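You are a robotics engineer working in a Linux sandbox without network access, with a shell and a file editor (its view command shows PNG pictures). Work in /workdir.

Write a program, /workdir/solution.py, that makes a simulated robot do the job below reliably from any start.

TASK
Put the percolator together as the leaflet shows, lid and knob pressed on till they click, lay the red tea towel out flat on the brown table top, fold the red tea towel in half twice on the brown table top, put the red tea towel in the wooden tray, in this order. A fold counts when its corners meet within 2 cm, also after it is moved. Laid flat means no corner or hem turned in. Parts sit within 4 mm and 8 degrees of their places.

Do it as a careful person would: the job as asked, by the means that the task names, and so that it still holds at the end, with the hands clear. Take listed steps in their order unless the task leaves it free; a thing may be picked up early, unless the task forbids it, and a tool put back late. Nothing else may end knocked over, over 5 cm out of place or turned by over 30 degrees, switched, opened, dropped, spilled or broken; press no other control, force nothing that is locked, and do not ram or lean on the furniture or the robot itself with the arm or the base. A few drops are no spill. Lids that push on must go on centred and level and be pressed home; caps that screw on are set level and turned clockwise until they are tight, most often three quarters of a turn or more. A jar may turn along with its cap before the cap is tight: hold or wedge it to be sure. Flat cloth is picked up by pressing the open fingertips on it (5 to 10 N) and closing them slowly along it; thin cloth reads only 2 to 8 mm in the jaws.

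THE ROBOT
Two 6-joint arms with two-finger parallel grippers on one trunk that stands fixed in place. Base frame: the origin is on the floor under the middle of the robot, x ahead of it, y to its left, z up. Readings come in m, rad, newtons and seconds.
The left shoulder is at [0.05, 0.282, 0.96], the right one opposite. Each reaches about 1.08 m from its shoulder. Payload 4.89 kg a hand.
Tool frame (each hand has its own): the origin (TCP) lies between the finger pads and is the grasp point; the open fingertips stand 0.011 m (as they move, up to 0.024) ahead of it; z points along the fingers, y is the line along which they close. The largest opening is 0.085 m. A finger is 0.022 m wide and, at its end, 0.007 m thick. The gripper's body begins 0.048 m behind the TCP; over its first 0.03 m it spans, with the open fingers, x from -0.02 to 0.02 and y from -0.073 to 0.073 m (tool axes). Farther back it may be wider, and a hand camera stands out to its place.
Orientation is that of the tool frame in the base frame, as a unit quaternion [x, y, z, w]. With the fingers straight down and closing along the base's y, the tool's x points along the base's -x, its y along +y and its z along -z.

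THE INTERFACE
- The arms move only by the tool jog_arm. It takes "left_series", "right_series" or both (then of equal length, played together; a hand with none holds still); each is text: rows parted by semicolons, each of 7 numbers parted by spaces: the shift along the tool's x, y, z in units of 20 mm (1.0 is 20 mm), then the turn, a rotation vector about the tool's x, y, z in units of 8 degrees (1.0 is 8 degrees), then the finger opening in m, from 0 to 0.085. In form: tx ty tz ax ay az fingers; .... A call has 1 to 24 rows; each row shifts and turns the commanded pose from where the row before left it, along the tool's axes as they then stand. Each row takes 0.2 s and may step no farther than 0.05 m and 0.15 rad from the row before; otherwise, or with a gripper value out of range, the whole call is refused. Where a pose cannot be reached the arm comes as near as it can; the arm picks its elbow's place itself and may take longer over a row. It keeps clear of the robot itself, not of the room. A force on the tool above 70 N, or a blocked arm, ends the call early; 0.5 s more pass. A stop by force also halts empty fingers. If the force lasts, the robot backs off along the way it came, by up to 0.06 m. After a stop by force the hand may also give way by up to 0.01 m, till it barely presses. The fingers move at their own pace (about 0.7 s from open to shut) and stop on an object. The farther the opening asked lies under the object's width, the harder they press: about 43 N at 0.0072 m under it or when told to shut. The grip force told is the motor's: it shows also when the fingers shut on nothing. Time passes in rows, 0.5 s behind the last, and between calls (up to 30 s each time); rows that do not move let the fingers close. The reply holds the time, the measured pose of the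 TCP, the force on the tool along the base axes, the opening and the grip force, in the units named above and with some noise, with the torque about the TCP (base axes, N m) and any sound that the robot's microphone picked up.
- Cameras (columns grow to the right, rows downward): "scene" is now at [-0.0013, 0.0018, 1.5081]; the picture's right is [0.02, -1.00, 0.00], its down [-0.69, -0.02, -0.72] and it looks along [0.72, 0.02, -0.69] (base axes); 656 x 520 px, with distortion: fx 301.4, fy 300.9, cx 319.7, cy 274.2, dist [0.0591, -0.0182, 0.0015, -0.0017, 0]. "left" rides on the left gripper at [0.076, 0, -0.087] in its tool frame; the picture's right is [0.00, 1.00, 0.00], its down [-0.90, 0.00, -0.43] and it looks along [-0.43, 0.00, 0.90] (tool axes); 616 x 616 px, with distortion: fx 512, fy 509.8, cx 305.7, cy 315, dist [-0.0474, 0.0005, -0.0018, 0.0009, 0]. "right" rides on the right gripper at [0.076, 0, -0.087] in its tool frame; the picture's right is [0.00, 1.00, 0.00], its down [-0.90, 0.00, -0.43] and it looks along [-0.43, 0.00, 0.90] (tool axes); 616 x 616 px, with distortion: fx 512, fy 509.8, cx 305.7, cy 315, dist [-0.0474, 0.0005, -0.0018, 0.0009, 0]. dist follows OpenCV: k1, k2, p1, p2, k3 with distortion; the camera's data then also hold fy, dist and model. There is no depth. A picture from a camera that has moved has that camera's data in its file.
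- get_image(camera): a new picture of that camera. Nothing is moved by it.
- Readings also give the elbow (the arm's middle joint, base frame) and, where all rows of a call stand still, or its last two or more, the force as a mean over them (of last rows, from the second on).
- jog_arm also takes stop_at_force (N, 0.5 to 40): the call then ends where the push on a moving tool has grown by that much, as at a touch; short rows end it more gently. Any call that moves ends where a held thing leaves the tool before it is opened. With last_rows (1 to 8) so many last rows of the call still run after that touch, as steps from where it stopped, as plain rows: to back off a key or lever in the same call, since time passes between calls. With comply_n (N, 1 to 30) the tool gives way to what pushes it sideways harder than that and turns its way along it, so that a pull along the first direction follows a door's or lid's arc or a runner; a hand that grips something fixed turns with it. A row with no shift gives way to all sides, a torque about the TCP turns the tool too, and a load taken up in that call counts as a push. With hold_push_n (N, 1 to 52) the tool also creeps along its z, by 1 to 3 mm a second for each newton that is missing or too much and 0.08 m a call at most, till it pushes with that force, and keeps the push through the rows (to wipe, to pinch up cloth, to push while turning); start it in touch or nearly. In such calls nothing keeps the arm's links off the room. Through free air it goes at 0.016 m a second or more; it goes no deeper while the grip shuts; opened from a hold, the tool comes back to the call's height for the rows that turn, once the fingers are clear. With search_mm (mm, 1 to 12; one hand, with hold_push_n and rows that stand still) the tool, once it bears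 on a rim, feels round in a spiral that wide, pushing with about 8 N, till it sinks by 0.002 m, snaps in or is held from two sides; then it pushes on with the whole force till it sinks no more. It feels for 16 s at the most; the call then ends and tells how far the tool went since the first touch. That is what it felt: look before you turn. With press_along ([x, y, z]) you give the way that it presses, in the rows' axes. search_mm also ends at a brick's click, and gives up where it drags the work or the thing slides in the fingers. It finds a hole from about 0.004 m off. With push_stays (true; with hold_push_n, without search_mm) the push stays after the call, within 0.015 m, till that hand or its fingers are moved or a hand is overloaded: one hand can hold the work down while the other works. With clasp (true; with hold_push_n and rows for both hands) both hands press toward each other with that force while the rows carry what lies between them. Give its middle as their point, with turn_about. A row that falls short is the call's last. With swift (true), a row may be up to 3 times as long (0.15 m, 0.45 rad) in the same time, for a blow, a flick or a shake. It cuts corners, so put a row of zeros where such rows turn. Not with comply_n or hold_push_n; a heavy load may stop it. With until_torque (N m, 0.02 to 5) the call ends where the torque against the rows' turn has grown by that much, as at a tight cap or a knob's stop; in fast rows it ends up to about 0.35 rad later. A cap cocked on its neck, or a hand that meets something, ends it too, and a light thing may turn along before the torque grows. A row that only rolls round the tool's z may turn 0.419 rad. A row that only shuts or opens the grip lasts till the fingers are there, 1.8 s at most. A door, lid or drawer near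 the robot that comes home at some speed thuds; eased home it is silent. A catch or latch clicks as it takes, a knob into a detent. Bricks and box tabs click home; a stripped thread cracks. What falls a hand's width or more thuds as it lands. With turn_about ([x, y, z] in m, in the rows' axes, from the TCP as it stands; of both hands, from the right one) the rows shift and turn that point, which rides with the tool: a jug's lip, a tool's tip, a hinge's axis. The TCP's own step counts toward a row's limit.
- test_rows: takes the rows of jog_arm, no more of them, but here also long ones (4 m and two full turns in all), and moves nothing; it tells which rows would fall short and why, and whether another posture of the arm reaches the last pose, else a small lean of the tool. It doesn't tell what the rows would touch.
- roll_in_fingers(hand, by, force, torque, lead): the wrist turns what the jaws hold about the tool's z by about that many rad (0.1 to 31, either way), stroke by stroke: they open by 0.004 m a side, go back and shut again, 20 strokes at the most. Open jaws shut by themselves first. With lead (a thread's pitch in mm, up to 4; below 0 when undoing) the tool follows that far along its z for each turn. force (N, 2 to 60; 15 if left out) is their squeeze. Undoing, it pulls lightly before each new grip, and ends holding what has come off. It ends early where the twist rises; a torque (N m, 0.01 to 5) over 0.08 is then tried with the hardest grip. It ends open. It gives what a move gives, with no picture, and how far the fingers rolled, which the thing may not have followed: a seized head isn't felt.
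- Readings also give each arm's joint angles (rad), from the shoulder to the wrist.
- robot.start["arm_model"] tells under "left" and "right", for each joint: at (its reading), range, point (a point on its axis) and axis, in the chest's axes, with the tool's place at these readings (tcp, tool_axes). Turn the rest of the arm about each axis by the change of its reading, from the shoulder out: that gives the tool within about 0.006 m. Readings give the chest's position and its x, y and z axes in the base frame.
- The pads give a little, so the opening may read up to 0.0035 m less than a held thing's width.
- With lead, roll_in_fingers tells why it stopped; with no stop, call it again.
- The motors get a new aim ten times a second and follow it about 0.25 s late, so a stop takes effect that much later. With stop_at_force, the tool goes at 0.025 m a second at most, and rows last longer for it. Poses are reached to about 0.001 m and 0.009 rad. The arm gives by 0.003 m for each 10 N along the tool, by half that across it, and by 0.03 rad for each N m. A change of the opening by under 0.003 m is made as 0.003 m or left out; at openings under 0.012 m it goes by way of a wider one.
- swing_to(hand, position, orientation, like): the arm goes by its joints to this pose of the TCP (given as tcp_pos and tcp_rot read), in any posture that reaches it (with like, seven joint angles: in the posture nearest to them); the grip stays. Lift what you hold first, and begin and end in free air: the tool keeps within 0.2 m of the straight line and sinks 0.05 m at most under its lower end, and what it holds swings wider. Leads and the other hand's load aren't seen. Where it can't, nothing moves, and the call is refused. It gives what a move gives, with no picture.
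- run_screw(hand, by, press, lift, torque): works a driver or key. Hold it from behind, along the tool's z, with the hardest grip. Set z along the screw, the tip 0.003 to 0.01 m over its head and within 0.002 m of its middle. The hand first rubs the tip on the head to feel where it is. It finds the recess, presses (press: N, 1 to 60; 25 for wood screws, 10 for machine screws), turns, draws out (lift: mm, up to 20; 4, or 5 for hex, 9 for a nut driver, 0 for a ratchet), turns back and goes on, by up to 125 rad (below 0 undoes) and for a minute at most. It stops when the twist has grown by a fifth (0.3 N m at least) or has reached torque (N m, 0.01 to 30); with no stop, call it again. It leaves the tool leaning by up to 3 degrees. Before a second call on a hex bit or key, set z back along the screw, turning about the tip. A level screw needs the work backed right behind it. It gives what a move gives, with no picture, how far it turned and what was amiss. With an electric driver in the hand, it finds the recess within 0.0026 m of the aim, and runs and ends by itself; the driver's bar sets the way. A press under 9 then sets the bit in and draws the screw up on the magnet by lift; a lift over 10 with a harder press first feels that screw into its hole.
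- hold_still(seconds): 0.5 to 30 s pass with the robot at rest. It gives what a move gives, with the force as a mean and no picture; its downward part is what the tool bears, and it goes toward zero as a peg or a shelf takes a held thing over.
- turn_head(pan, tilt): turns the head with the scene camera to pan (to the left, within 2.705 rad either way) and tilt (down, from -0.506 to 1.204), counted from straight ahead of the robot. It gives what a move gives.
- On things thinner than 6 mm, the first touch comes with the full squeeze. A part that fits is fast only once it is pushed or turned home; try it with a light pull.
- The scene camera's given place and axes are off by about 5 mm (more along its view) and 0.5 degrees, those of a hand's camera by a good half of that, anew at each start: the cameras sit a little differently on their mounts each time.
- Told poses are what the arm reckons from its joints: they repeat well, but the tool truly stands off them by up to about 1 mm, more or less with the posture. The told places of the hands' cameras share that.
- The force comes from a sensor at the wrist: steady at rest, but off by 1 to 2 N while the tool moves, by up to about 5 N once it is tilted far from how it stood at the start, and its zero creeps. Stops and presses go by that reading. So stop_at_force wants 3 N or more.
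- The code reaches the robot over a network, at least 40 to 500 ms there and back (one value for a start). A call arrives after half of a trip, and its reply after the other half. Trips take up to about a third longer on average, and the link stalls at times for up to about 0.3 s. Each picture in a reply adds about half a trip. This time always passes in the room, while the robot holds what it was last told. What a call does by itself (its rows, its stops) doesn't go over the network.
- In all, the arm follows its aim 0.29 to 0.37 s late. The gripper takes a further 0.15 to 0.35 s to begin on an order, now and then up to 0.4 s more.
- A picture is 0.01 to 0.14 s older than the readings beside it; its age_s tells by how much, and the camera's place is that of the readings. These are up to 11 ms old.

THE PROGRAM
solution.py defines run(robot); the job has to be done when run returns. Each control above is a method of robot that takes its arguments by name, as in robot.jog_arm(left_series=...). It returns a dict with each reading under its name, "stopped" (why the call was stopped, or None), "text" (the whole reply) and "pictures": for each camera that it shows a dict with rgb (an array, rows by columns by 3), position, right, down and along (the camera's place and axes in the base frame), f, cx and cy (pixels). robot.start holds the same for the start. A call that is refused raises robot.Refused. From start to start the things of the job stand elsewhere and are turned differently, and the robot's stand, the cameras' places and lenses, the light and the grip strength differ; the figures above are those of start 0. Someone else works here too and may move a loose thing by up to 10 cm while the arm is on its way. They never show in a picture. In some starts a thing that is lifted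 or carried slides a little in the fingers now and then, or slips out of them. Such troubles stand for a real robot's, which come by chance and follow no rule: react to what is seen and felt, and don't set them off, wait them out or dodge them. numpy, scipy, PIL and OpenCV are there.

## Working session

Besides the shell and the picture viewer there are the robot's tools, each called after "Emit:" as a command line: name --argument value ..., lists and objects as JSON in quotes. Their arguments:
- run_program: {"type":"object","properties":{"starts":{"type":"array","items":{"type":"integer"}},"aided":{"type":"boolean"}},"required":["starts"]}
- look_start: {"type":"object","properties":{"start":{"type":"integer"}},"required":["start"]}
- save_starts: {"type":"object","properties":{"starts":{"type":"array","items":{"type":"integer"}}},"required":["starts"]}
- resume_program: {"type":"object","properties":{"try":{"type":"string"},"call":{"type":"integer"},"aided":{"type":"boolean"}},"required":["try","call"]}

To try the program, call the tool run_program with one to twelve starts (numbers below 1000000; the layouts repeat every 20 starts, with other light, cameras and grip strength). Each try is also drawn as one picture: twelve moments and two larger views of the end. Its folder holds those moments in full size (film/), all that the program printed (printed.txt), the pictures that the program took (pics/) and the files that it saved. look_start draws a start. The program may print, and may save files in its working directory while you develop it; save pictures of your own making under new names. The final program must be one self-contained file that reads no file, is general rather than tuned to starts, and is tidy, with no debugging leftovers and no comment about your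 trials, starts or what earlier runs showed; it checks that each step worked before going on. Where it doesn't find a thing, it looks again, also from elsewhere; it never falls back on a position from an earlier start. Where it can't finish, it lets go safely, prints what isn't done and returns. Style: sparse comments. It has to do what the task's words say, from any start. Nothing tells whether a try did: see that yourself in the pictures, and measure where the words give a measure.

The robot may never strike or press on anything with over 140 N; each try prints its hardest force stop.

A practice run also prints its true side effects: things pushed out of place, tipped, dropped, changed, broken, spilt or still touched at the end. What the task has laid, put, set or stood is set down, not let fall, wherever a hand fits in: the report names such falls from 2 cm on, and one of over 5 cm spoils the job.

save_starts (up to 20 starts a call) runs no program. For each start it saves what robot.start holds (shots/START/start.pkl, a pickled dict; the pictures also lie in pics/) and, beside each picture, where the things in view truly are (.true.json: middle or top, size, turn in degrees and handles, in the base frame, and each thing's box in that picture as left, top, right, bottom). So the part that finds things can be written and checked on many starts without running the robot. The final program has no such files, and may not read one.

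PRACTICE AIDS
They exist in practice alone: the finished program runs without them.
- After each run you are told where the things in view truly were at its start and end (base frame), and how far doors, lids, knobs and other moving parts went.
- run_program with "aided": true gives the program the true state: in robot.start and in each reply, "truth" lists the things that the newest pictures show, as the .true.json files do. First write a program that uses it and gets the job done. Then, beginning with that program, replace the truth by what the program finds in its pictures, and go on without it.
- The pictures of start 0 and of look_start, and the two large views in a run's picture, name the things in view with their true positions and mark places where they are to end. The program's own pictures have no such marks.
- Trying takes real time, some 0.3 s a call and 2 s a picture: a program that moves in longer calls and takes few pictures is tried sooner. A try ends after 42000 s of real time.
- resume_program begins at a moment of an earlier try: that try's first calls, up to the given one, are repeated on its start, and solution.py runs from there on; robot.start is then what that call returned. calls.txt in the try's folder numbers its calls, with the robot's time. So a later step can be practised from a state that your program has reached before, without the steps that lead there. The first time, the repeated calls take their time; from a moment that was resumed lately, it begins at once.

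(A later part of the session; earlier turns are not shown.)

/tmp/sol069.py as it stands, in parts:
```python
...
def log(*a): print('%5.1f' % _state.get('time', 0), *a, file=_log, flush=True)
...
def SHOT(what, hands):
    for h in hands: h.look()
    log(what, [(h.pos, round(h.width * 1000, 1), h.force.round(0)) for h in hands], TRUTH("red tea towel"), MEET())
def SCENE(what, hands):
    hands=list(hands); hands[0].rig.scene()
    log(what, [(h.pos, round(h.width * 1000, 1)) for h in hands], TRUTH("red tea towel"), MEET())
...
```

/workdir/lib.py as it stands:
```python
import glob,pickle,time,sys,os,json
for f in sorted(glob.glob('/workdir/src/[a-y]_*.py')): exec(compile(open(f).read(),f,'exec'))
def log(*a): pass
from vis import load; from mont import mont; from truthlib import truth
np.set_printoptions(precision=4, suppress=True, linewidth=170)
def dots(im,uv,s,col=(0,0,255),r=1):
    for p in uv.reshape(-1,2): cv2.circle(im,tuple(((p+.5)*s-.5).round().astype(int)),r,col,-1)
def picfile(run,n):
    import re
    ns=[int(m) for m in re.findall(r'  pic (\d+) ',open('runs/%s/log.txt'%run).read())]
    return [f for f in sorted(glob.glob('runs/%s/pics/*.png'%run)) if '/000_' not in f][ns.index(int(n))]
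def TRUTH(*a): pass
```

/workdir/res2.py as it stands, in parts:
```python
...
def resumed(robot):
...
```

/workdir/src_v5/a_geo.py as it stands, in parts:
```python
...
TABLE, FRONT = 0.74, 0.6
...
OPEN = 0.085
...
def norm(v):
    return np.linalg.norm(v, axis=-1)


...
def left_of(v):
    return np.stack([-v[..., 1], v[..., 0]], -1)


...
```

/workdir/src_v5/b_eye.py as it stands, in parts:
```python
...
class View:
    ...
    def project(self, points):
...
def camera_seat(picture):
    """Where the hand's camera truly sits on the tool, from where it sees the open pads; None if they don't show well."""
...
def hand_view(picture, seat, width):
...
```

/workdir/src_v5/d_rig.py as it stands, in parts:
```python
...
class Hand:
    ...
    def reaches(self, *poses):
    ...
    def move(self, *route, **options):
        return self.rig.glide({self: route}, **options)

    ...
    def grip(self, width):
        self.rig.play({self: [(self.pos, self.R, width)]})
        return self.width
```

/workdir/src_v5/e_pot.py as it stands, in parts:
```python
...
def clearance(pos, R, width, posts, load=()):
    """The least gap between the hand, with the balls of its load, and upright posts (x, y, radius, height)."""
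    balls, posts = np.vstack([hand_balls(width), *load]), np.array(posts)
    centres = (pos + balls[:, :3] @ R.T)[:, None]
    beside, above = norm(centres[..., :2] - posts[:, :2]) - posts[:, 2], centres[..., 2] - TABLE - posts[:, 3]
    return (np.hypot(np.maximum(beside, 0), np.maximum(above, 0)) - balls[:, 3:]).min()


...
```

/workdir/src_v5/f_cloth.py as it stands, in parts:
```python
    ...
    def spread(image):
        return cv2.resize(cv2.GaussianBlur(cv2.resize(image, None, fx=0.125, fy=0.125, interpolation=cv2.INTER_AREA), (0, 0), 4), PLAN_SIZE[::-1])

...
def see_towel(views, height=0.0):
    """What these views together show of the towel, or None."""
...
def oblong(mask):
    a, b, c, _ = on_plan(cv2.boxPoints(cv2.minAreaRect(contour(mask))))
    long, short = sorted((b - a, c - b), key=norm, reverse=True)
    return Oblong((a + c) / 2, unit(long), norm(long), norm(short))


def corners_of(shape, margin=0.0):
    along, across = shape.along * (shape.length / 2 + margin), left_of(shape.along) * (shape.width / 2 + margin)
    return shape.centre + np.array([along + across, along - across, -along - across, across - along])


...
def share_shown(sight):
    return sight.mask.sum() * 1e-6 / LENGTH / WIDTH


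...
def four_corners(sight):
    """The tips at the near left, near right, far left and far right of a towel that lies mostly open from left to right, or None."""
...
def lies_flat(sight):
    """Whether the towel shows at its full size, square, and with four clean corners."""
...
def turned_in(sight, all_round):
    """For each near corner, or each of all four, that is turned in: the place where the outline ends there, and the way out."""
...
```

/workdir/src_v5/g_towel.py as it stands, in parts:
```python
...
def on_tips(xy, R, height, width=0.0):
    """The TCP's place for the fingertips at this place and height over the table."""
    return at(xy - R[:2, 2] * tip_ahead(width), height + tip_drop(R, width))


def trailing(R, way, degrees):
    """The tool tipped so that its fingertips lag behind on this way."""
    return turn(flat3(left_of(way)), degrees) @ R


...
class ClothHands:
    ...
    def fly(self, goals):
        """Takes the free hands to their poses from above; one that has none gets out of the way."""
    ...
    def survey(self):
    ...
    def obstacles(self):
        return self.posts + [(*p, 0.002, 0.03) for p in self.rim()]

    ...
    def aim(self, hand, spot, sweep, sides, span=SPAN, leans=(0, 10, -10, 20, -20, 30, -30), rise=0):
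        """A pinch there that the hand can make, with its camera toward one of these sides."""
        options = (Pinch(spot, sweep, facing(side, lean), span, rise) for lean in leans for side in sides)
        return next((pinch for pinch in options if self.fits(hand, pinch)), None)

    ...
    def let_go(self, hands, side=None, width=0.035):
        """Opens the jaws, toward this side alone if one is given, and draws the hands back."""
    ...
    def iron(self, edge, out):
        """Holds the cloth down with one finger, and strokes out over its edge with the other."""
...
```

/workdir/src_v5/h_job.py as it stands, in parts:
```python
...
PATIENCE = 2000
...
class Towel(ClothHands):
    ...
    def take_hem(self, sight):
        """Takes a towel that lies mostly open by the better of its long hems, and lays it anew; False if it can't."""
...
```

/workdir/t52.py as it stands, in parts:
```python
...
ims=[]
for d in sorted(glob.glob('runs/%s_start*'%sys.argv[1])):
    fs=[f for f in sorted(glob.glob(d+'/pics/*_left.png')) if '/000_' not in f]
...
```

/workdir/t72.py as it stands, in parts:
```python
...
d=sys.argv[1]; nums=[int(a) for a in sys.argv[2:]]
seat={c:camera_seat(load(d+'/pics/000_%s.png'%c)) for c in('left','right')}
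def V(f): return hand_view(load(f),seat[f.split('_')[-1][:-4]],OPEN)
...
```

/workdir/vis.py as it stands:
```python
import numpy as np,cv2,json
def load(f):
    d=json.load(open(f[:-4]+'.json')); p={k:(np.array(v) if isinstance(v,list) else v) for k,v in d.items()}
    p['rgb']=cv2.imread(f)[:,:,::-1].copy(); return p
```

```bash
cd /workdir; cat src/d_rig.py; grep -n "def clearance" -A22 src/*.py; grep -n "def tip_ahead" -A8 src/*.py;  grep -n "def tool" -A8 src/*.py
```

```text
# Moving the robot

def axes_of(angles):
    return Rot.from_rotvec(angles[:3], degrees=True).as_matrix() @ tool(angles[3])


class Rig:
    def __init__(self, robot):
        self.robot, self.reply, self.snaps, self.guard = robot, robot.start, 0, {}
        self.left, self.right = Hand(self, "left"), Hand(self, "right")

    def play(self, paths, **options):
        """Sends rows of (place, axes, opening) for one hand or both; True if nothing stopped them."""
        last = {hand: (hand.pos, hand.R) for hand in paths}
        count = len(next(iter(paths.values())))
        size = int(np.ceil(count / np.ceil(count / 24)))
        for first in range(0, count, size):
            series = {}
            for hand, path in paths.items():
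                rows = []
                for pos, R, hand.asked in path[first:first + size]:
                    pos0, R0 = last[hand]
                    spin = Rot.from_matrix(R0.T @ R).as_rotvec(degrees=True)
                    rows.append(" ".join("%.5f" % v for v in (*(R0.T @ (pos - pos0) / 0.02), *(spin / 8), hand.asked)))
                    last[hand] = pos, R
                series[hand.name + "_series"] = "; ".join(rows)
            self.reply = self.robot.jog_arm(**series, **(options or self.guard))
            self.snaps += "snap" in self.reply["text"]
            # After an unforeseen collision, the arms only move slowly and stop at a touch.
            if not options and any(word in (self.reply["stopped"] or "") for word in ("force", "blocked")):
                self.guard = {"stop_at_force": 8}
                raise Trouble("the arm ran into something")
            if self.reply["stopped"] or "out of reach" in self.reply["text"]:
                return False
        return True

    def glide(self, routes, speed=0.22, ease=0.4, **options):
        """Leads the hands together through their waypoints (place, axes, opening); what is None or left out stays."""
        knots = {}
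        for hand, route in routes.items():
            knots[hand] = [(hand.pos, hand.R, hand.asked)]
            for stop in route:
                knots[hand].append(tuple(old if new is None else new for old, new in zip(knots[hand][-1], (*stop, None, None))))
        poses = {hand: np.array([np.r_[pos, hand.angles(pos, R)] for pos, R, _ in k]) for hand, k in knots.items()}
        steps = np.diff(list(poses.values()), axis=1)
        legs = np.maximum(norm(steps[..., :3]) / speed, (norm(steps[..., 3:6]) + np.abs(steps[..., 6])) / 40).max(0) + 1e-3
        count = int(np.ceil((legs.sum() + ease) / 0.2))
        pace = np.minimum(1, np.minimum(np.arange(count) + 0.5, count - 0.5 - np.arange(count)) * 0.2 / max(ease, 1e-3))
        pace = pace if pace.sum() * 0.2 >= legs.sum() else np.ones(count)
        along = np.interp(np.cumsum(pace) / pace.sum() * legs.sum(), np.r_[0, np.cumsum(legs)], np.arange(len(legs) + 1))
        paths = {hand: [] for hand in routes}
        for hand, k in poses.items():
            for s in along:
                i = min(int(s), len(legs) - 1)
                x = k[i] + (k[i + 1] - k[i]) * (s - i)
                paths[hand].append((x[:3], axes_of(x[3:]), knots[hand][i + 1][2]))
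        return self.play(paths, **options)

    def wait(self, seconds=0.5):
        self.reply = self.robot.hold_still(seconds=seconds)

    def scene(self):
        return View(self.robot.get_image(camera="scene")["pictures"]["scene"])


class Hand:
    def __init__(self, rig, name):
        self.rig, self.name, self.asked = rig, name, OPEN
        self.side = 1 if name == "left" else -1
        self.chain = Chain(rig.reply["arm_model"][name], np.array(rig.reply["chest position"]))
        self.seat = camera_seat(rig.reply["pictures"][name])

    def reading(self, key):
        return np.array(self.rig.reply[self.name + "_" + key], float)

    pos = property(lambda self: self.reading("tcp_pos"))
    R = property(lambda self: Rot.from_quat(self.reading("tcp_rot")).as_matrix())
    width = property(lambda self: float(self.reading("width")))
    force = property(lambda self: self.reading("contact_force"))

    def look(self):
        picture = self.rig.robot.get_image(camera=self.name)["pictures"][self.name]
        if self.seat is None and self.width > OPEN - 0.001:
            self.seat = camera_seat(picture)
        return hand_view(picture, self.seat or (MOUNT_AT, MOUNT), self.width)

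    def bearing(self, xy):
        return heading(np.asarray(xy[:2]) - self.chain.point[0, :2])

    def angles(self, pos, R):
        """The axes as a tilt (rotation vector) after a yaw, in degrees; the yaw is counted the way the wrist gets there."""
        tilt = Rot.align_vectors([R[:, 2]], [-UP])[0]
        middle = self.bearing(pos) + 10 * self.side
        return np.r_[tilt.as_rotvec(degrees=True), middle + (heading(tilt.inv().apply(-R[:, 0])) - middle + 180) % 360 - 180]

    def reaches(self, *poses):
        q = self.reading("joint angles")[self.chain.used]
        for pos, R in poses:
            roll = self.side * (self.angles(pos, R)[3] - self.bearing(pos)) - 10
            q = self.chain.solve(pos, R, np.r_[q[:5], np.radians(roll)])
            if q is None or abs(roll) > 168:
                return False
        return True

    def leaning(self, pos, R):
        """The pose, with the fingers tipped away from the shoulder as far as the reach asks."""
        axis = np.r_[-left_of(toward(self.bearing(pos))), 0]
        tipped = [turn(axis, lean) @ R for lean in range(0, 50, 8)]
        return pos, next((T for T in tipped if self.reaches((pos, T))), tipped[-1])

    def move(self, *route, **options):
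        return self.rig.glide({self: route}, **options)

    def shift(self, by, **options):
        return self.move((self.pos + by,), **options)

    def settle(self, pos, R):
        self.move((pos, R), speed=0.12)
        if norm(self.pos - pos) > 0.0012:
            self.move((pos, R), speed=0.12, ease=0.2)

    def feel(self, pos, speed=0.025, force=4):
        """Goes straight toward pos; True if it got there without a touch."""
        return self.move((pos,), speed=speed, ease=0, stop_at_force=force)

    def bear(self, force):
        """Rises or sinks a little, till the wrist reads this upward force; True if it does."""
        for _ in range(3):
            extra = self.force[2] - force
            if abs(extra) < 1.2:
                break
            self.shift(UP * 0.00055 * extra, speed=0.03, ease=0.2)
        return abs(self.force[2] - force) < 1.5

    def grip(self, width):
        self.rig.play({self: [(self.pos, self.R, width)]})
        return self.width
src/e_pot.py:20:def clearance(pos, R, width, posts, load=()):
src/e_pot.py-21-    """The least gap between the hand, with the balls of its load, and upright posts (x, y, radius, height)."""
src/e_pot.py-22-    balls, posts = np.vstack([hand_balls(width), *load]), np.array(posts)
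src/e_pot.py-23-    centres = (pos + balls[:, :3] @ R.T)[:, None]
src/e_pot.py-24-    beside, above = norm(centres[..., :2] - posts[:, :2]) - posts[:, 2], centres[..., 2] - TABLE - posts[:, 3]
src/e_pot.py-25-    return (np.hypot(np.maximum(beside, 0), np.maximum(above, 0)) - balls[:, 3:]).min()
src/e_pot.py-26-
src/e_pot.py-27-
src/e_pot.py-28-def spout_heading(view, foot):
src/e_pot.py-29-    red, yellow, light = balanced(view)
src/e_pot.py-30-    dark = ((light < np.median(light) - 0.3) & (np.abs(red) < 0.2) & (np.abs(yellow) < 0.2)).astype(np.float32)
src/e_pot.py-31-    body = view.without(pot_hull(foot))
src/e_pot.py-32-    angles = np.arange(0, 360, 2)
src/e_pot.py-33-    score = 0
src/e_pot.py-34-    for image, outline in ((painted(view, "blue"), [(0.062, 0.078), (0.068, 0.088), (0.074, 0.1), (0.078, 0.11)]),
src/e_pot.py-35-                           (dark, [(-0.058, 0.11), (-0.07, 0.11), (-0.078, 0.1), (-0.078, 0.08), (-0.078, 0.06), (-0.068, 0.04)])):
src/e_pot.py-36-        uv = view.project(np.stack([foot + np.c_[r * toward(angles), np.full(len(angles), h)] for r, h in outline], 1))
src/e_pot.py-37-        score = score + ((sample(image, uv) - 0.3) * body.sees(uv)).mean(1)
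src/e_pot.py-38-    return angles[ndi.gaussian_filter1d(score, 2, mode="wrap").argmax()]
src/e_pot.py-39-
src/e_pot.py-40-
src/e_pot.py-41-def right_edge(view):
src/e_pot.py-42-    """Where the table ends on the right: the wood's grain runs along y, so the first sharp change along y is its edge."""
src/a_geo.py:66:def tip_ahead(width):
src/a_geo.py-67-    return np.sqrt(0.0575 ** 2 - (width / 2 - 0.0055) ** 2) - 0.033
src/a_geo.py-68-
src/a_geo.py-69-
src/a_geo.py-70-def tip_drop(R, width):
src/a_geo.py-71-    """How far the lowest point of the rounded fingertips lies under the TCP."""
src/a_geo.py-72-    return -R[2, 2] * (tip_ahead(width) - 0.004) + 0.004 + 0.007 * abs(R[2, 0]) + (width / 2 + 0.006) * abs(R[2, 1])
src/a_geo.py-73-
src/a_geo.py-74-
src/a_geo.py:61:def tool(yaw=0.0, lean=0.0, roll=0.0):
src/a_geo.py-62-    """Fingers down, tipped by lean toward the heading yaw, and rolled about their own line."""
src/a_geo.py-63-    return turn(UP, yaw) @ turn(Y, -lean) @ turn(UP, roll) @ DOWN
src/a_geo.py-64-
src/a_geo.py-65-
src/a_geo.py-66-def tip_ahead(width):
src/a_geo.py-67-    return np.sqrt(0.0575 ** 2 - (width / 2 - 0.0055) ** 2) - 0.033
src/a_geo.py-68-
src/a_geo.py-69-
```

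```bash
cd /workdir && cat > dev/y6.py <<'E'
def unbend(t, hand, edge, out, lean, height, inward):
    spot = edge - 0.004 * out
    p = t.aim(hand, spot, np.zeros(2), (left_of(out), -left_of(out)), 0.036)
    def pose(back, height, lean):
        R = trailing(p.R, out, lean)
        return on_tips(spot - back * out, R, height), R
    log('unbend', spot, [round(clearance(*pose(*s), 0.02, t.obstacles() + [(*spot, 5, -0.006)]), 3) for s in ((0.008, 0.025, 45), (inward, height, lean))], hand.reaches(pose(0.008, 0.025, 45), pose(inward, height, lean)))
    t.fly({hand: (*pose(0, 0.06, 0), p.span)})
    hand.move(pose(0, 0.004, 0), speed=0.07)
    SHOT('round', [hand])
    hand.grip(0)
    SHOT('clamped', [hand])
    hand.move(pose(0.008, 0.03, 30), pose(inward, height, lean), speed=0.08)
    SCENE('bent', [hand]); SHOT('bent', [hand])
    hand.move(pose(0.008, 0.025, 45), speed=0.08)
    t.let_go([hand], width=0.02)
    SHOT('after', [hand])

def run(robot):
    rig,pot,t=resumed(robot); t.centre=np.array([0.78,0.0]); t.laid_flat=True; t.ironed=True
    try:
        t.take_hem(t.survey())
        t.iron(*turned_in(t.survey(),False)[0])
        for how in ((45,0.06,0.04),(60,0.10,0.08)):
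            sight=t.survey()
            cs=turned_in(sight,False); tips=four_corners(sight); log('turned',cs,[(round(x.angle),round(x.score,2)) for x in tips])
            if not cs: break
            unbend(t,rig.left,*cs[0],*how)
        t.survey()
    except (Again,Trouble) as why: log('STOP',why)
E
python3 res2.py 074_start1067 dev/y6.py
```

```text
(no output)
```

Emit:
resume_program --try "074_start1067" --call 389 --aided true

```text
start 1067: the program ran to its end; ended at 959 s after 64 calls; force stops 0; side effects: none; picture: runs/077_start1067/film.png
truly, at the start (base frame, m): percolator pot middle [0.893, -0.164, 0.802], turned 98.0 degrees; pump stem middle [0.794, -0.404, 0.798], turned -3.0 degrees; grounds basket middle [0.752, -0.066, 0.759], turned 169.0 degrees; spreader disc middle [0.877, -0.39, 0.747], turned 159.0 degrees; percolator lid middle [0.752, -0.27, 0.754], turned 13.0 degrees; lid knob middle [0.764, -0.153, 0.753], turned 72.0 degrees; red tea towel middle [0.856, 0.155, 0.757], its own corners [[0.768, 0.169, 0.741], [0.867, 0.187, 0.742], [1.019, 0.205, 0.741], [0.848, 0.041, 0.741]], 29% lying open; brown table top top [0.91, 0.1, 0.74], turned -90.0 degrees; wooden tray inside top [0.851, 0.428, 0.744], turned -120.0 degrees
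truly, at the end (base frame, m): percolator pot middle [0.848, -0.457, 0.802], turned 98.0 degrees; percolator lid middle [0.849, -0.459, 0.873], turned 18.0 degrees; lid knob middle [0.849, -0.459, 0.89], turned 67.0 degrees; red tea towel middle [0.822, 0.011, 0.741], its own corners [[0.691, -0.193, 0.741], [0.897, -0.195, 0.75], [0.899, 0.217, 0.746], [0.695, 0.212, 0.755]], 90% lying open; brown table top top [0.91, 0.1, 0.74], turned -90.0 degrees; wooden tray inside top [0.851, 0.428, 0.744], turned -120.0 degrees
```

```bash
cd /workdir && cp clean_v5.py solution.py; cut -c1-400 runs/077_start1067/log.txt | grep -v ' pic ' | tail -28; ls runs/077_start1067/pics | grep png | tr '\n' ' '
```

```text
883.7 level [np.float64(-0.1), np.float64(0.1)] [np.float64(1.8), np.float64(1.5)]
892.1 shut [(array([0.699 , 0.1889, 0.7657]), 3.6, array([-4., -1., 10.])), (array([ 0.7008, -0.1909,  0.7658]), 2.6, array([-4.,  1., 10.]))] {'own_corners': [[0.908, -0.211, 0.742], [0.684, -0.21, 0.741], [0.682, 0.209, 0.741], [0.89, 0.179, 0.741]], 'lies_open': 0.85, 'top_z': 0.758} 
894.7 lifted [(array([0.6991, 0.1894, 0.7724]), 2.3, array([-1., -1.,  0.])), (array([ 0.7004, -0.1909,  0.7715]), 2.6, array([-1.,  0., -2.]))] {'own_corners': [[0.908, -0.211, 0.742], [0.684, -0.211, 0.741], [0.682, 0.209, 0.741], [0.891, 0.178, 0.741]], 'lies_open': 0.84, 'top_z': 0.766} 
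899.7 hung [(array([0.5597, 0.1591, 1.0536]), 2.3), (array([ 0.5589, -0.1595,  1.053 ]), 2.6)] {'own_corners': [[0.569, -0.201, 0.809], [0.553, -0.179, 1.012], [0.551, 0.18, 1.016], [0.572, 0.172, 0.823]], 'lies_open': 0.18, 'top_z': 1.046} 
904.6   STOPPED "stopped in row 17 (left hand): the force on the tool changed by as much as was asked; the commanded pose now lies on the row's line, as far along as the tool got"
904.6   !! 22 ["stopped in row 17 (left hand): the force on the tool changed by as much as was asked; the commanded pose now lies on the row's line, as far along as the tool go"]
904.6 taut 0.38390016931488846 [-1.  -3.4  0.6] [-0.3  3.8 -1.4]
904.6 short 0 [2.3, 2.6]
911.2 covered 1.0 (0.42+0.01j) {'own_corners': [[0.693, -0.207, 0.741], [0.89, -0.211, 0.747], [0.888, 0.209, 0.748], [0.713, 0.186, 0.757]], 'lies_open': 0.76, 'top_z': 0.778}
911.2 down [(array([0.8858, 0.191 , 0.7846]), 2.3, array([-0., -4.,  1.])), (array([ 0.8867, -0.1931,  0.7861]), 2.6, array([ 0.,  4., -0.]))] {'own_corners': [[0.693, -0.207, 0.741], [0.89, -0.211, 0.747], [0.888, 0.209, 0.748], [0.713, 0.186, 0.757]], 'lies_open': 0.76, 'top_z': 0.778} 
913.6 opened [(array([0.9028, 0.1917, 0.7901]), 34.7, array([-0., -2.,  0.])), (array([ 0.9035, -0.1933,  0.7924]), 35.3, array([-0.,  1.,  0.]))] {'own_corners': [[0.695, -0.205, 0.741], [0.902, -0.204, 0.75], [0.909, 0.208, 0.746], [0.715, 0.189, 0.757]], 'lies_open': 0.88, 'top_z': 0.757} 
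919.9 sight True [0.8174 0.0005] [([0.695, -0.204], 95, np.float64(0.59)), ([0.943, 0.21], 85, np.float64(0.52)), ([0.939, -0.207], 85, np.float64(0.37)), ([0.703, 0.189], 127, np.float64(-1.6))] {'own_corners': [[0.695, -0.205, 0.741], [0.902, -0.204, 0.75], [0.909, 0.208, 0.746], [0.715, 0.189, 0.757]], 'lies_open': 0.88, 'top_z': 0.757}
919.9 iron [0.7117 0.1967] [-0.7001  0.7141] 0.082
925.3 anchored [(array([0.7495, 0.1582, 0.7704]), 0.0, array([-1., -0.,  0.]))] {'own_corners': [[0.695, -0.205, 0.741], [0.902, -0.204, 0.75], [0.909, 0.208, 0.746], [0.715, 0.189, 0.757]], 'lies_open': 0.88, 'top_z': 0.757} 
931.4 swept [(array([0.72  , 0.1882, 0.7528]), 83.2, array([ 0., -2.,  4.]))] {'own_corners': [[0.694, -0.2, 0.741], [0.9, -0.197, 0.75], [0.904, 0.214, 0.746], [0.703, 0.204, 0.76]], 'lies_open': 0.88, 'top_z': 0.76} 
936.9 sight True [0.8139 0.0074] [([0.694, -0.199], 95, np.float64(0.59)), ([0.939, 0.218], 83, np.float64(0.37)), ([0.936, -0.201], 84, np.float64(0.33))] {'own_corners': [[0.694, -0.2, 0.741], [0.9, -0.197, 0.75], [0.903, 0.214, 0.746], [0.703, 0.204, 0.76]], 'lies_open': 0.88, 'top_z': 0.76}
936.9 turned [(array([0.7035, 0.2064]), array([-0.7035,  0.7107]))] [(90, -0.5), (95, np.float64(0.59)), (83, np.float64(0.37)), (84, np.float64(0.33))]
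936.9 unbend [0.7063 0.2036] [np.float64(0.025), np.float64(0.06)] True
942.4 round [(array([0.7066, 0.2029, 0.7684]), 36.3, array([-1., -1.,  0.]))] {'own_corners': [[0.694, -0.2, 0.741], [0.9, -0.197, 0.75], [0.903, 0.214, 0.746], [0.703, 0.204, 0.76]], 'lies_open': 0.88, 'top_z': 0.76} 
944.3 clamped [(array([0.7066, 0.2029, 0.7684]), 1.7, array([-1., -1.,  1.]))] {'own_corners': [[0.691, -0.193, 0.741], [0.897, -0.195, 0.75], [0.899, 0.217, 0.746], [0.706, 0.203, 0.76]], 'lies_open': 0.9, 'top_z': 0.76} 
947.0 bent [(array([0.7222, 0.1881, 0.8227]), 1.7)] {'own_corners': [[0.691, -0.193, 0.741], [0.897, -0.195, 0.75], [0.899, 0.217, 0.746], [0.726, 0.184, 0.817]], 'lies_open': 0.86, 'top_z': 0.817} 
947.0 bent [(array([0.7222, 0.1881, 0.8227]), 1.7, array([ 1., -3.,  1.]))] {'own_corners': [[0.691, -0.193, 0.741], [0.897, -0.195, 0.75], [0.899, 0.217, 0.746], [0.726, 0.184, 0.817]], 'lies_open': 0.86, 'top_z': 0.817} 
949.2 down [(array([0.7003, 0.2104, 0.7869]), 1.7, array([ 1., -3.,  1.]))] {'own_corners': [[0.691, -0.193, 0.741], [0.897, -0.195, 0.75], [0.899, 0.217, 0.746], [0.704, 0.206, 0.781]], 'lies_open': 0.89, 'top_z': 0.781} 
951.5 opened [(array([0.7003, 0.21  , 0.7873]), 20.5, array([ 0., -3.,  1.]))] {'own_corners': [[0.691, -0.193, 0.741], [0.897, -0.195, 0.75], [0.899, 0.217, 0.746], [0.695, 0.212, 0.755]], 'lies_open': 0.9, 'top_z': 0.755} 
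953.5 after [(array([0.6727, 0.2373, 0.8258]), 20.5, array([ 1., -3.,  1.]))] {'own_corners': [[0.691, -0.193, 0.741], [0.897, -0.195, 0.75], [0.899, 0.217, 0.746], [0.695, 0.212, 0.755]], 'lies_open': 0.9, 'top_z': 0.755} 
957.2 sight True [0.8121 0.0113] [([0.691, -0.192], 96, np.float64(0.56)), ([0.935, 0.22], 84, np.float64(0.47)), ([0.933, -0.199], 84, np.float64(0.34)), ([0.695, 0.216], 105, np.float64(0.08))] {'own_corners': [[0.691, -0.193, 0.741], [0.897, -0.195, 0.75], [0.899, 0.217, 0.746], [0.695, 0.212, 0.755]], 'lies_open': 0.9, 'top_z': 0.755}
957.2 turned [] [(105, np.float64(0.08)), (96, np.float64(0.56)), (84, np.float64(0.47)), (84, np.float64(0.34))]
959.0 sight True [0.8121 0.0114] [([0.691, -0.193], 96, np.float64(0.56)), ([0.934, 0.22], 86, np.float64(0.51)), ([0.933, -0.198], 86, np.float64(0.4)), ([0.695, 0.216], 106, np.float64(-0.03))] {'own_corners': [[0.691, -0.193, 0.741], [0.897, -0.195, 0.75], [0.899, 0.217, 0.746], [0.695, 0.212, 0.755]], 'lies_open': 0.9, 'top_z': 0.755}
444_right.png 447_left.png 448_right.png 450_left.png 451_right.png 453_left.png 454_right.png 459_left.png 460_right.png 462_left.png 463_right.png 466_scene.png 470_scene.png 471_left.png 472_right.png 474_left.png 475_right.png 478_left.png 479_right.png 482_left.png 484_left.png 487_left.png 488_right.png 491_left.png 493_left.png 495_scene.png 496_left.png 498_left.png 500_left.png 502_left.png 504_left.png 505_right.png 507_left.png 508_right.png 
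```

```bash
cd /workdir; python3 - <<'E'
s=open('dev/y6.py').read()
s=s.replace("((45,0.06,0.04),(60,0.10,0.08))","((65,0.11,0.09),)").replace("        t.survey()\n    except","        t.ironed=True\n        global PATIENCE; PATIENCE=1080\n        sight,under=t.spread(); log('flat, under',under)\n    except")
open('dev/y6.py','w').write(s)
E
tail -14 dev/y6.py; python3 res2.py 074_start1067 dev/y6.py
```

```text
def run(robot):
    rig,pot,t=resumed(robot); t.centre=np.array([0.78,0.0]); t.laid_flat=True; t.ironed=True
    try:
        t.take_hem(t.survey())
        t.iron(*turned_in(t.survey(),False)[0])
        for how in ((65,0.11,0.09),):
            sight=t.survey()
            cs=turned_in(sight,False); tips=four_corners(sight); log('turned',cs,[(round(x.angle),round(x.score,2)) for x in tips])
            if not cs: break
            unbend(t,rig.left,*cs[0],*how)
        t.ironed=True
        global PATIENCE; PATIENCE=1080
        sight,under=t.spread(); log('flat, under',under)
    except (Again,Trouble) as why: log('STOP',why)
```

Emit:
resume_program --try "074_start1067" --call 389 --aided true

```text
start 1067: the program ran to its end; ended at 1104 s after 152 calls; force stops 0; side effects: none; picture: runs/078_start1067/film.png
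truly, at the start (base frame, m): percolator pot middle [0.893, -0.164, 0.802], turned 98.0 degrees; pump stem middle [0.794, -0.404, 0.798], turned -3.0 degrees; grounds basket middle [0.752, -0.066, 0.759], turned 169.0 degrees; spreader disc middle [0.877, -0.39, 0.747], turned 159.0 degrees; percolator lid middle [0.752, -0.27, 0.754], turned 13.0 degrees; lid knob middle [0.764, -0.153, 0.753], turned 72.0 degrees; red tea towel middle [0.856, 0.155, 0.757], its own corners [[0.768, 0.169, 0.741], [0.867, 0.187, 0.742], [1.019, 0.205, 0.741], [0.848, 0.041, 0.741]], 29% lying open; brown table top top [0.91, 0.1, 0.74], turned -90.0 degrees; wooden tray inside top [0.851, 0.428, 0.744], turned -120.0 degrees
truly, at the end (base frame, m): percolator pot middle [0.848, -0.457, 0.802], turned 98.0 degrees; percolator lid middle [0.849, -0.459, 0.873], turned 18.0 degrees; lid knob middle [0.849, -0.459, 0.89], turned 67.0 degrees; red tea towel middle [0.78, 0.002, 0.741], its own corners [[0.919, -0.205, 0.742], [0.644, -0.208, 0.741], [0.641, 0.21, 0.741], [0.917, 0.209, 0.741]], 100% lying open; brown table top top [0.91, 0.1, 0.74], turned -90.0 degrees; wooden tray middle [0.851, 0.428, 0.755], turned -120.0 degrees; leaflet middle [1.071, -0.324, 0.873], turned -90.0 degrees
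```

```bash
cd /workdir && cp clean_v5.py solution.py; cut -c1-330 runs/078_start1067/log.txt | grep -v ' pic ' | sed -n '/unbend/,$p' | grep -v "moved?\|STOPPED\|!!\|level\|over\|lifted" | head -70
```

```text
936.7 unbend [0.7069 0.1982] [np.float64(0.025), np.float64(0.093)] True
942.3 round [(array([0.7069, 0.1983, 0.7685]), 36.0, array([-1., -1.,  0.]))] {'own_corners': [[0.694, -0.205, 0.741], [0.9, -0.203, 0.752], [0.904, 0.208, 0.748], [0.704, 0.198, 0.76]], 'lies_open': 0.88, 'top_z': 0.76} 
944.2 clamped [(array([0.7069, 0.1982, 0.7685]), 1.7, array([-1., -1.,  1.]))] {'own_corners': [[0.691, -0.197, 0.741], [0.897, -0.2, 0.752], [0.899, 0.211, 0.747], [0.706, 0.198, 0.76]], 'lies_open': 0.89, 'top_z': 0.76} 
947.7 bent [(array([0.754 , 0.1495, 0.8677]), 1.7)] {'own_corners': [[0.691, -0.197, 0.741], [0.897, -0.2, 0.752], [0.899, 0.211, 0.747], [0.758, 0.144, 0.864]], 'lies_open': 0.78, 'top_z': 0.864} 
947.7 bent [(array([0.754 , 0.1495, 0.8677]), 1.7, array([ 1., -3.,  1.]))] {'own_corners': [[0.691, -0.197, 0.741], [0.897, -0.2, 0.752], [0.899, 0.211, 0.747], [0.758, 0.144, 0.864]], 'lies_open': 0.78, 'top_z': 0.864} 
950.5 down [(array([0.7008, 0.2054, 0.7881]), 1.7, array([ 1., -3.,  1.]))] {'own_corners': [[0.691, -0.197, 0.741], [0.897, -0.2, 0.752], [0.899, 0.211, 0.747], [0.704, 0.201, 0.782]], 'lies_open': 0.88, 'top_z': 0.782} 
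952.7 opened [(array([0.7009, 0.2056, 0.7879]), 20.1, array([ 1., -3.,  1.]))] {'own_corners': [[0.691, -0.197, 0.741], [0.897, -0.2, 0.752], [0.899, 0.211, 0.747], [0.708, 0.193, 0.771]], 'lies_open': 0.89, 'top_z': 0.771} 
954.8 after [(array([0.6734, 0.2328, 0.8264]), 20.1, array([ 1., -3.,  1.]))] {'own_corners': [[0.691, -0.197, 0.741], [0.897, -0.2, 0.752], [0.899, 0.211, 0.747], [0.693, 0.211, 0.749]], 'lies_open': 0.89, 'top_z': 0.752} 
958.5 sight True [0.8119 0.0071] [([0.693, 0.214], 97, np.float64(0.61)), ([0.693, -0.197], 99, np.float64(0.46)), ([0.934, 0.215], 84, np.float64(0.45)), ([0.932, -0.203], 86, np.float64(0.36))] {'own_corners': [[0.691, -0.197, 0.741], [0.897, -0.2, 0.752], [0.899, 0.211, 0.747], [0.693, 0.211, 0.749]], 'lies_open': 0.89, 'top_
958.5 flat? 0.874 [0.4107 0.4179 0.2406 0.24   0.4807 0.4772] [(97, np.float64(0.61)), (99, np.float64(0.46)), (84, np.float64(0.45)), (86, np.float64(0.36))] {'own_corners': [[0.691, -0.197, 0.741], [0.897, -0.2, 0.752], [0.899, 0.211, 0.747], [0.693, 0.211, 0.749]], 'lies_open': 0.89, 'top_z': 0.752}
958.5 == hem True True [(array([0.6934, 0.2136]), np.float64(0.61)), (array([ 0.6926, -0.1971]), np.float64(0.46)), (array([0.934 , 0.2145]), np.float64(0.45)), (array([ 0.9325, -0.2034]), np.float64(0.36))]
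978.1 shut [(array([0.748 , 0.19  , 0.7655]), 3.6, array([-3., -2., 11.])), (array([ 0.7485, -0.1734,  0.7657]), 3.6, array([-3., -0.,  9.]))] {'own_corners': [[0.733, -0.194, 0.741], [0.887, -0.198, 0.752], [0.89, 0.212, 0.747], [0.733, 0.209, 0.746]], 'lies_open': 0.74, 'top_z': 0.758} 
985.7 hung [(array([0.9291, 0.1591, 1.024 ]), 2.3), (array([ 0.9285, -0.1608,  1.0243]), 2.3)] {'own_corners': [[0.942, -0.183, 0.987], [0.976, -0.201, 0.788], [0.99, 0.191, 0.79], [0.928, 0.179, 0.991]], 'lies_open': 0.19, 'top_z': 1.017} 
989.7 taut 0.3743000534330712 [ 0.1 -5.3  0.9] [-0.1  4.8  0.2]
995.6 down [(array([0.7082, 0.1871, 0.7687]), 2.3, array([-2., -2.,  1.])), (array([ 0.7073, -0.1866,  0.7689]), 2.3, array([ 0.,  2., -0.]))] {'own_corners': [[0.684, -0.209, 0.741], [0.92, -0.207, 0.741], [0.916, 0.204, 0.744], [0.683, 0.206, 0.748]], 'lies_open': 0.88, 'top_z': 0.761} 
1003.2 smoothed [(array([0.6674, 0.1905, 0.7657]), 44.6, array([ 1., -3.,  3.])), (array([ 0.6675, -0.1901,  0.7632]), 45.2, array([0., 2., 2.]))] {'own_corners': [[0.644, -0.213, 0.741], [0.92, -0.207, 0.741], [0.916, 0.204, 0.744], [0.644, 0.206, 0.751]], 'lies_open': 1.0, 'top_z': 0.751} 
1009.6 sight True [0.7625 0.0178] [([0.885, 0.233], 92, np.float64(0.66)), ([0.638, -0.198], 95, np.float64(0.58)), ([0.913, -0.182], 86, np.float64(0.36))] {'own_corners': [[0.638, -0.199, 0.741], [0.912, -0.18, 0.741], [0.882, 0.232, 0.744], [0.611, 0.212, 0.75]], 'lies_open': 1.0, 'top_z': 0.75}
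1009.6 flat? 0.994 [0.412  0.4158 0.2727 0.2756 0.4954 0.4975] [(90, -0.5), (95, np.float64(0.58)), (92, np.float64(0.66)), (86, np.float64(0.36))] {'own_corners': [[0.638, -0.199, 0.741], [0.912, -0.18, 0.741], [0.882, 0.232, 0.744], [0.611, 0.212, 0.75]], 'lies_open': 1.0, 'top_z': 0.75}
1009.6 iron [0.6135 0.2147] [-0.7525  0.6586] None
1011.4 sight True [0.7626 0.0177] [([0.886, 0.233], 93, np.float64(0.62)), ([0.638, -0.199], 96, np.float64(0.56)), ([0.913, -0.181], 90, np.float64(0.46))] {'own_corners': [[0.638, -0.199, 0.741], [0.912, -0.18, 0.741], [0.882, 0.232, 0.744], [0.611, 0.212, 0.75]], 'lies_open': 1.0, 'top_z': 0.75}
1011.4 flat? 0.995 [0.4116 0.4147 0.2727 0.2756 0.4942 0.4974] [(90, -0.5), (96, np.float64(0.56)), (93, np.float64(0.62)), (90, np.float64(0.46))] {'own_corners': [[0.638, -0.199, 0.741], [0.912, -0.18, 0.741], [0.882, 0.232, 0.744], [0.611, 0.212, 0.75]], 'lies_open': 1.0, 'top_z': 0.75}
1011.4 == hem True False [(array([0.6137, 0.2124]), -0.5), (array([ 0.6382, -0.1985]), np.float64(0.56)), (array([0.8856, 0.233 ]), np.float64(0.62)), (array([ 0.9132, -0.1808]), np.float64(0.46))]
1031.2 shut [(array([0.6706, 0.1961, 0.7657]), 4.3, array([-3., -0.,  9.])), (array([ 0.692 , -0.174 ,  0.7658]), 5.0, array([-3.,  1.,  9.]))] {'own_corners': [[0.677, -0.197, 0.741], [0.902, -0.181, 0.741], [0.872, 0.232, 0.744], [0.651, 0.217, 0.746]], 'lies_open': 0.86, 'top_z': 0.758} 
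1038.8 hung [(array([0.5603, 0.1606, 1.054 ]), 2.3), (array([ 0.5615, -0.16  ,  1.0544]), 2.3)] {'own_corners': [[0.552, -0.182, 1.015], [0.595, -0.193, 0.808], [0.583, 0.181, 0.809], [0.545, 0.182, 1.021]], 'lies_open': 0.17, 'top_z': 1.047} 
1042.9 taut 0.37810297539162524 [-1.  -3.5  0.8] [-0.6  3.1 -1.5]
1042.9 short 0 [2.3, 2.3]
1049.7 down [(array([0.8865, 0.1897, 0.7857]), 2.3, array([-0., -5.,  1.])), (array([ 0.8853, -0.1885,  0.7842]), 2.3, array([-0.,  4.,  1.]))] {'own_corners': [[0.892, -0.207, 0.745], [0.685, -0.203, 0.742], [0.69, 0.209, 0.741], [0.884, 0.21, 0.75]], 'lies_open': 0.77, 'top_z': 0.777} 
1052.0 opened [(array([0.9038, 0.1905, 0.7911]), 34.7, array([ 0., -2.,  1.])), (array([ 0.9024, -0.1895,  0.7904]), 34.7, array([-0.,  1., -1.]))] {'own_corners': [[0.898, -0.207, 0.743], [0.688, -0.206, 0.741], [0.693, 0.207, 0.741], [0.906, 0.195, 0.765]], 'lies_open': 0.9, 'top_z': 0.765} 
1058.4 sight True [0.8103 0.0008] [([0.689, -0.206], 90, np.float64(0.56)), ([0.932, -0.209], 86, np.float64(0.55)), ([0.937, 0.208], 86, np.float64(0.5)), ([0.694, 0.207], 99, np.float64(0.47))] {'own_corners': [[0.898, -0.207, 0.743], [0.688, -0.206, 0.741], [0.693, 0.207, 0.741], [0.906, 0.195, 0.764]], 'lies_open': 0.9, 'top
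1058.4 flat? 0.875 [0.4128 0.4168 0.2431 0.243  0.4791 0.4824] [(99, np.float64(0.47)), (90, np.float64(0.56)), (86, np.float64(0.5)), (86, np.float64(0.55))] {'own_corners': [[0.898, -0.207, 0.743], [0.688, -0.206, 0.741], [0.693, 0.207, 0.741], [0.906, 0.195, 0.764]], 'lies_open': 0.9, 'top_z': 0.764}
1058.4 == hem True True [(array([0.6942, 0.2071]), np.float64(0.47)), (array([ 0.689 , -0.2057]), np.float64(0.56)), (array([0.9373, 0.2079]), np.float64(0.5)), (array([ 0.932 , -0.2088]), np.float64(0.55))]
1078.0 shut [(array([0.7507, 0.1838, 0.7658]), 5.3, array([-4., -1., 11.])), (array([ 0.7447, -0.1883,  0.7655]), 2.3, array([-3.,  2., 10.]))] {'own_corners': [[0.89, -0.206, 0.743], [0.728, -0.206, 0.741], [0.734, 0.205, 0.741], [0.898, 0.194, 0.764]], 'lies_open': 0.73, 'top_z': 0.764} 
1085.5 hung [(array([0.9282, 0.1607, 1.0246]), 2.3), (array([ 0.9266, -0.1597,  1.0244]), 2.3)] {'own_corners': [[0.99, -0.196, 0.79], [0.943, -0.18, 0.986], [0.946, 0.183, 0.987], [0.946, 0.188, 0.787]], 'lies_open': 0.21, 'top_z': 1.017} 
1089.7 taut 0.3787019276423082 [ 0.2 -5.2  0.6] [-0.3  3.8  0.8]
1095.7 down [(array([0.708 , 0.1905, 0.7691]), 2.3, array([-2., -4.,  0.])), (array([ 0.7091, -0.1894,  0.7689]), 2.3, array([-0.,  4., -2.]))] {'own_corners': [[0.918, -0.205, 0.742], [0.684, -0.208, 0.741], [0.684, 0.211, 0.741], [0.92, 0.207, 0.741]], 'lies_open': 0.88, 'top_z': 0.761} 
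1101.8 smoothed [(array([0.6673, 0.1918, 0.766 ]), 44.6, array([ 1., -3.,  3.])), (array([ 0.6675, -0.1922,  0.7629]), 44.9, array([1., 3., 2.]))] {'own_corners': [[0.919, -0.205, 0.742], [0.646, -0.21, 0.741], [0.641, 0.213, 0.741], [0.919, 0.208, 0.741]], 'lies_open': 1.0, 'top_z': 0.746} 
1104.0 STOP the towel does not lie flat
```

```bash
cd /workdir; cat > t73.py <<'E'
# near corners that are still turned in at the survey after an ironing
from lib import *
from multiprocessing import Pool
def one(d):
    seat={c:camera_seat(load(d+'/pics/000_%s.png'%c)) for c in('left','right')}
    def V(f): return hand_view(load(f),seat[f.split('_')[-1][:-4]],OPEN)
    fs=[f for f in sorted(glob.glob(d+'/pics/*.png')) if '/000_' not in f]; out=[]; last=-99
    for i in range(1,len(fs)-1):
        a,b=fs[i:i+2]
        if not(a.endswith('left.png') and b.endswith('right.png') and fs[i-1].endswith('right.png')): continue
        k,j=int(a[-12:-9]),int(fs[i-1][-13:-10])
        if not 5<=k-j<=16: continue
        vs=[V(a),V(b)]
        if min(v.tool_pos[2] for v in vs)<1.1 or V(fs[i-1]).tool_pos[2]<1.1: continue
        s=see_towel(vs)
        if not s or lies_flat(s): continue
        sh=oblong(s.mask)
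        for edge,o in turned_in(s,False):
            short=norm(corners_of(sh)-edge).min()
            v=vs[int(edge[1]<s.centre[1])]
            xs,ys=np.meshgrid(np.linspace(0.06,-0.04,200),np.linspace(0.05,-0.05,200),indexing='ij')
            uv=v.project(np.dstack([edge[0]+xs,edge[1]+ys,np.full(xs.shape,TABLE)])).astype(np.float32)
            im=cv2.remap(v.rgb,uv,None,cv2.INTER_CUBIC)[:,:,::-1].copy()
            cv2.putText(im,'%s:%d %d%%'%(d[-4:],k,100*share_shown(s)),(3,15),0,0.5,(255,255,255),1)
            cv2.putText(im,'%d mm %s'%(short*1000,'diag' if np.abs(o).min()>0.45 else 'hem'),(3,195),0,0.5,(0,255,255),1); out.append(im)
    return out[:6]
with Pool(4) as p: ims=sum(p.map(one,[d for r in sys.argv[1:] for d in sorted(glob.glob('runs/%s_start*'%r))]),[])
print(len(ims))
while len(ims)%8: ims.append(ims[0]*0)
cv2.imwrite('v/a.png',np.vstack([np.hstack(ims[i:i+8]) for i in range(0,len(ims),8)]))
E
time python3 t73.py 052 053 061 064 074
```

```text
76
real	0m22.391s
user	0m38.466s
sys	0m3.309s
```

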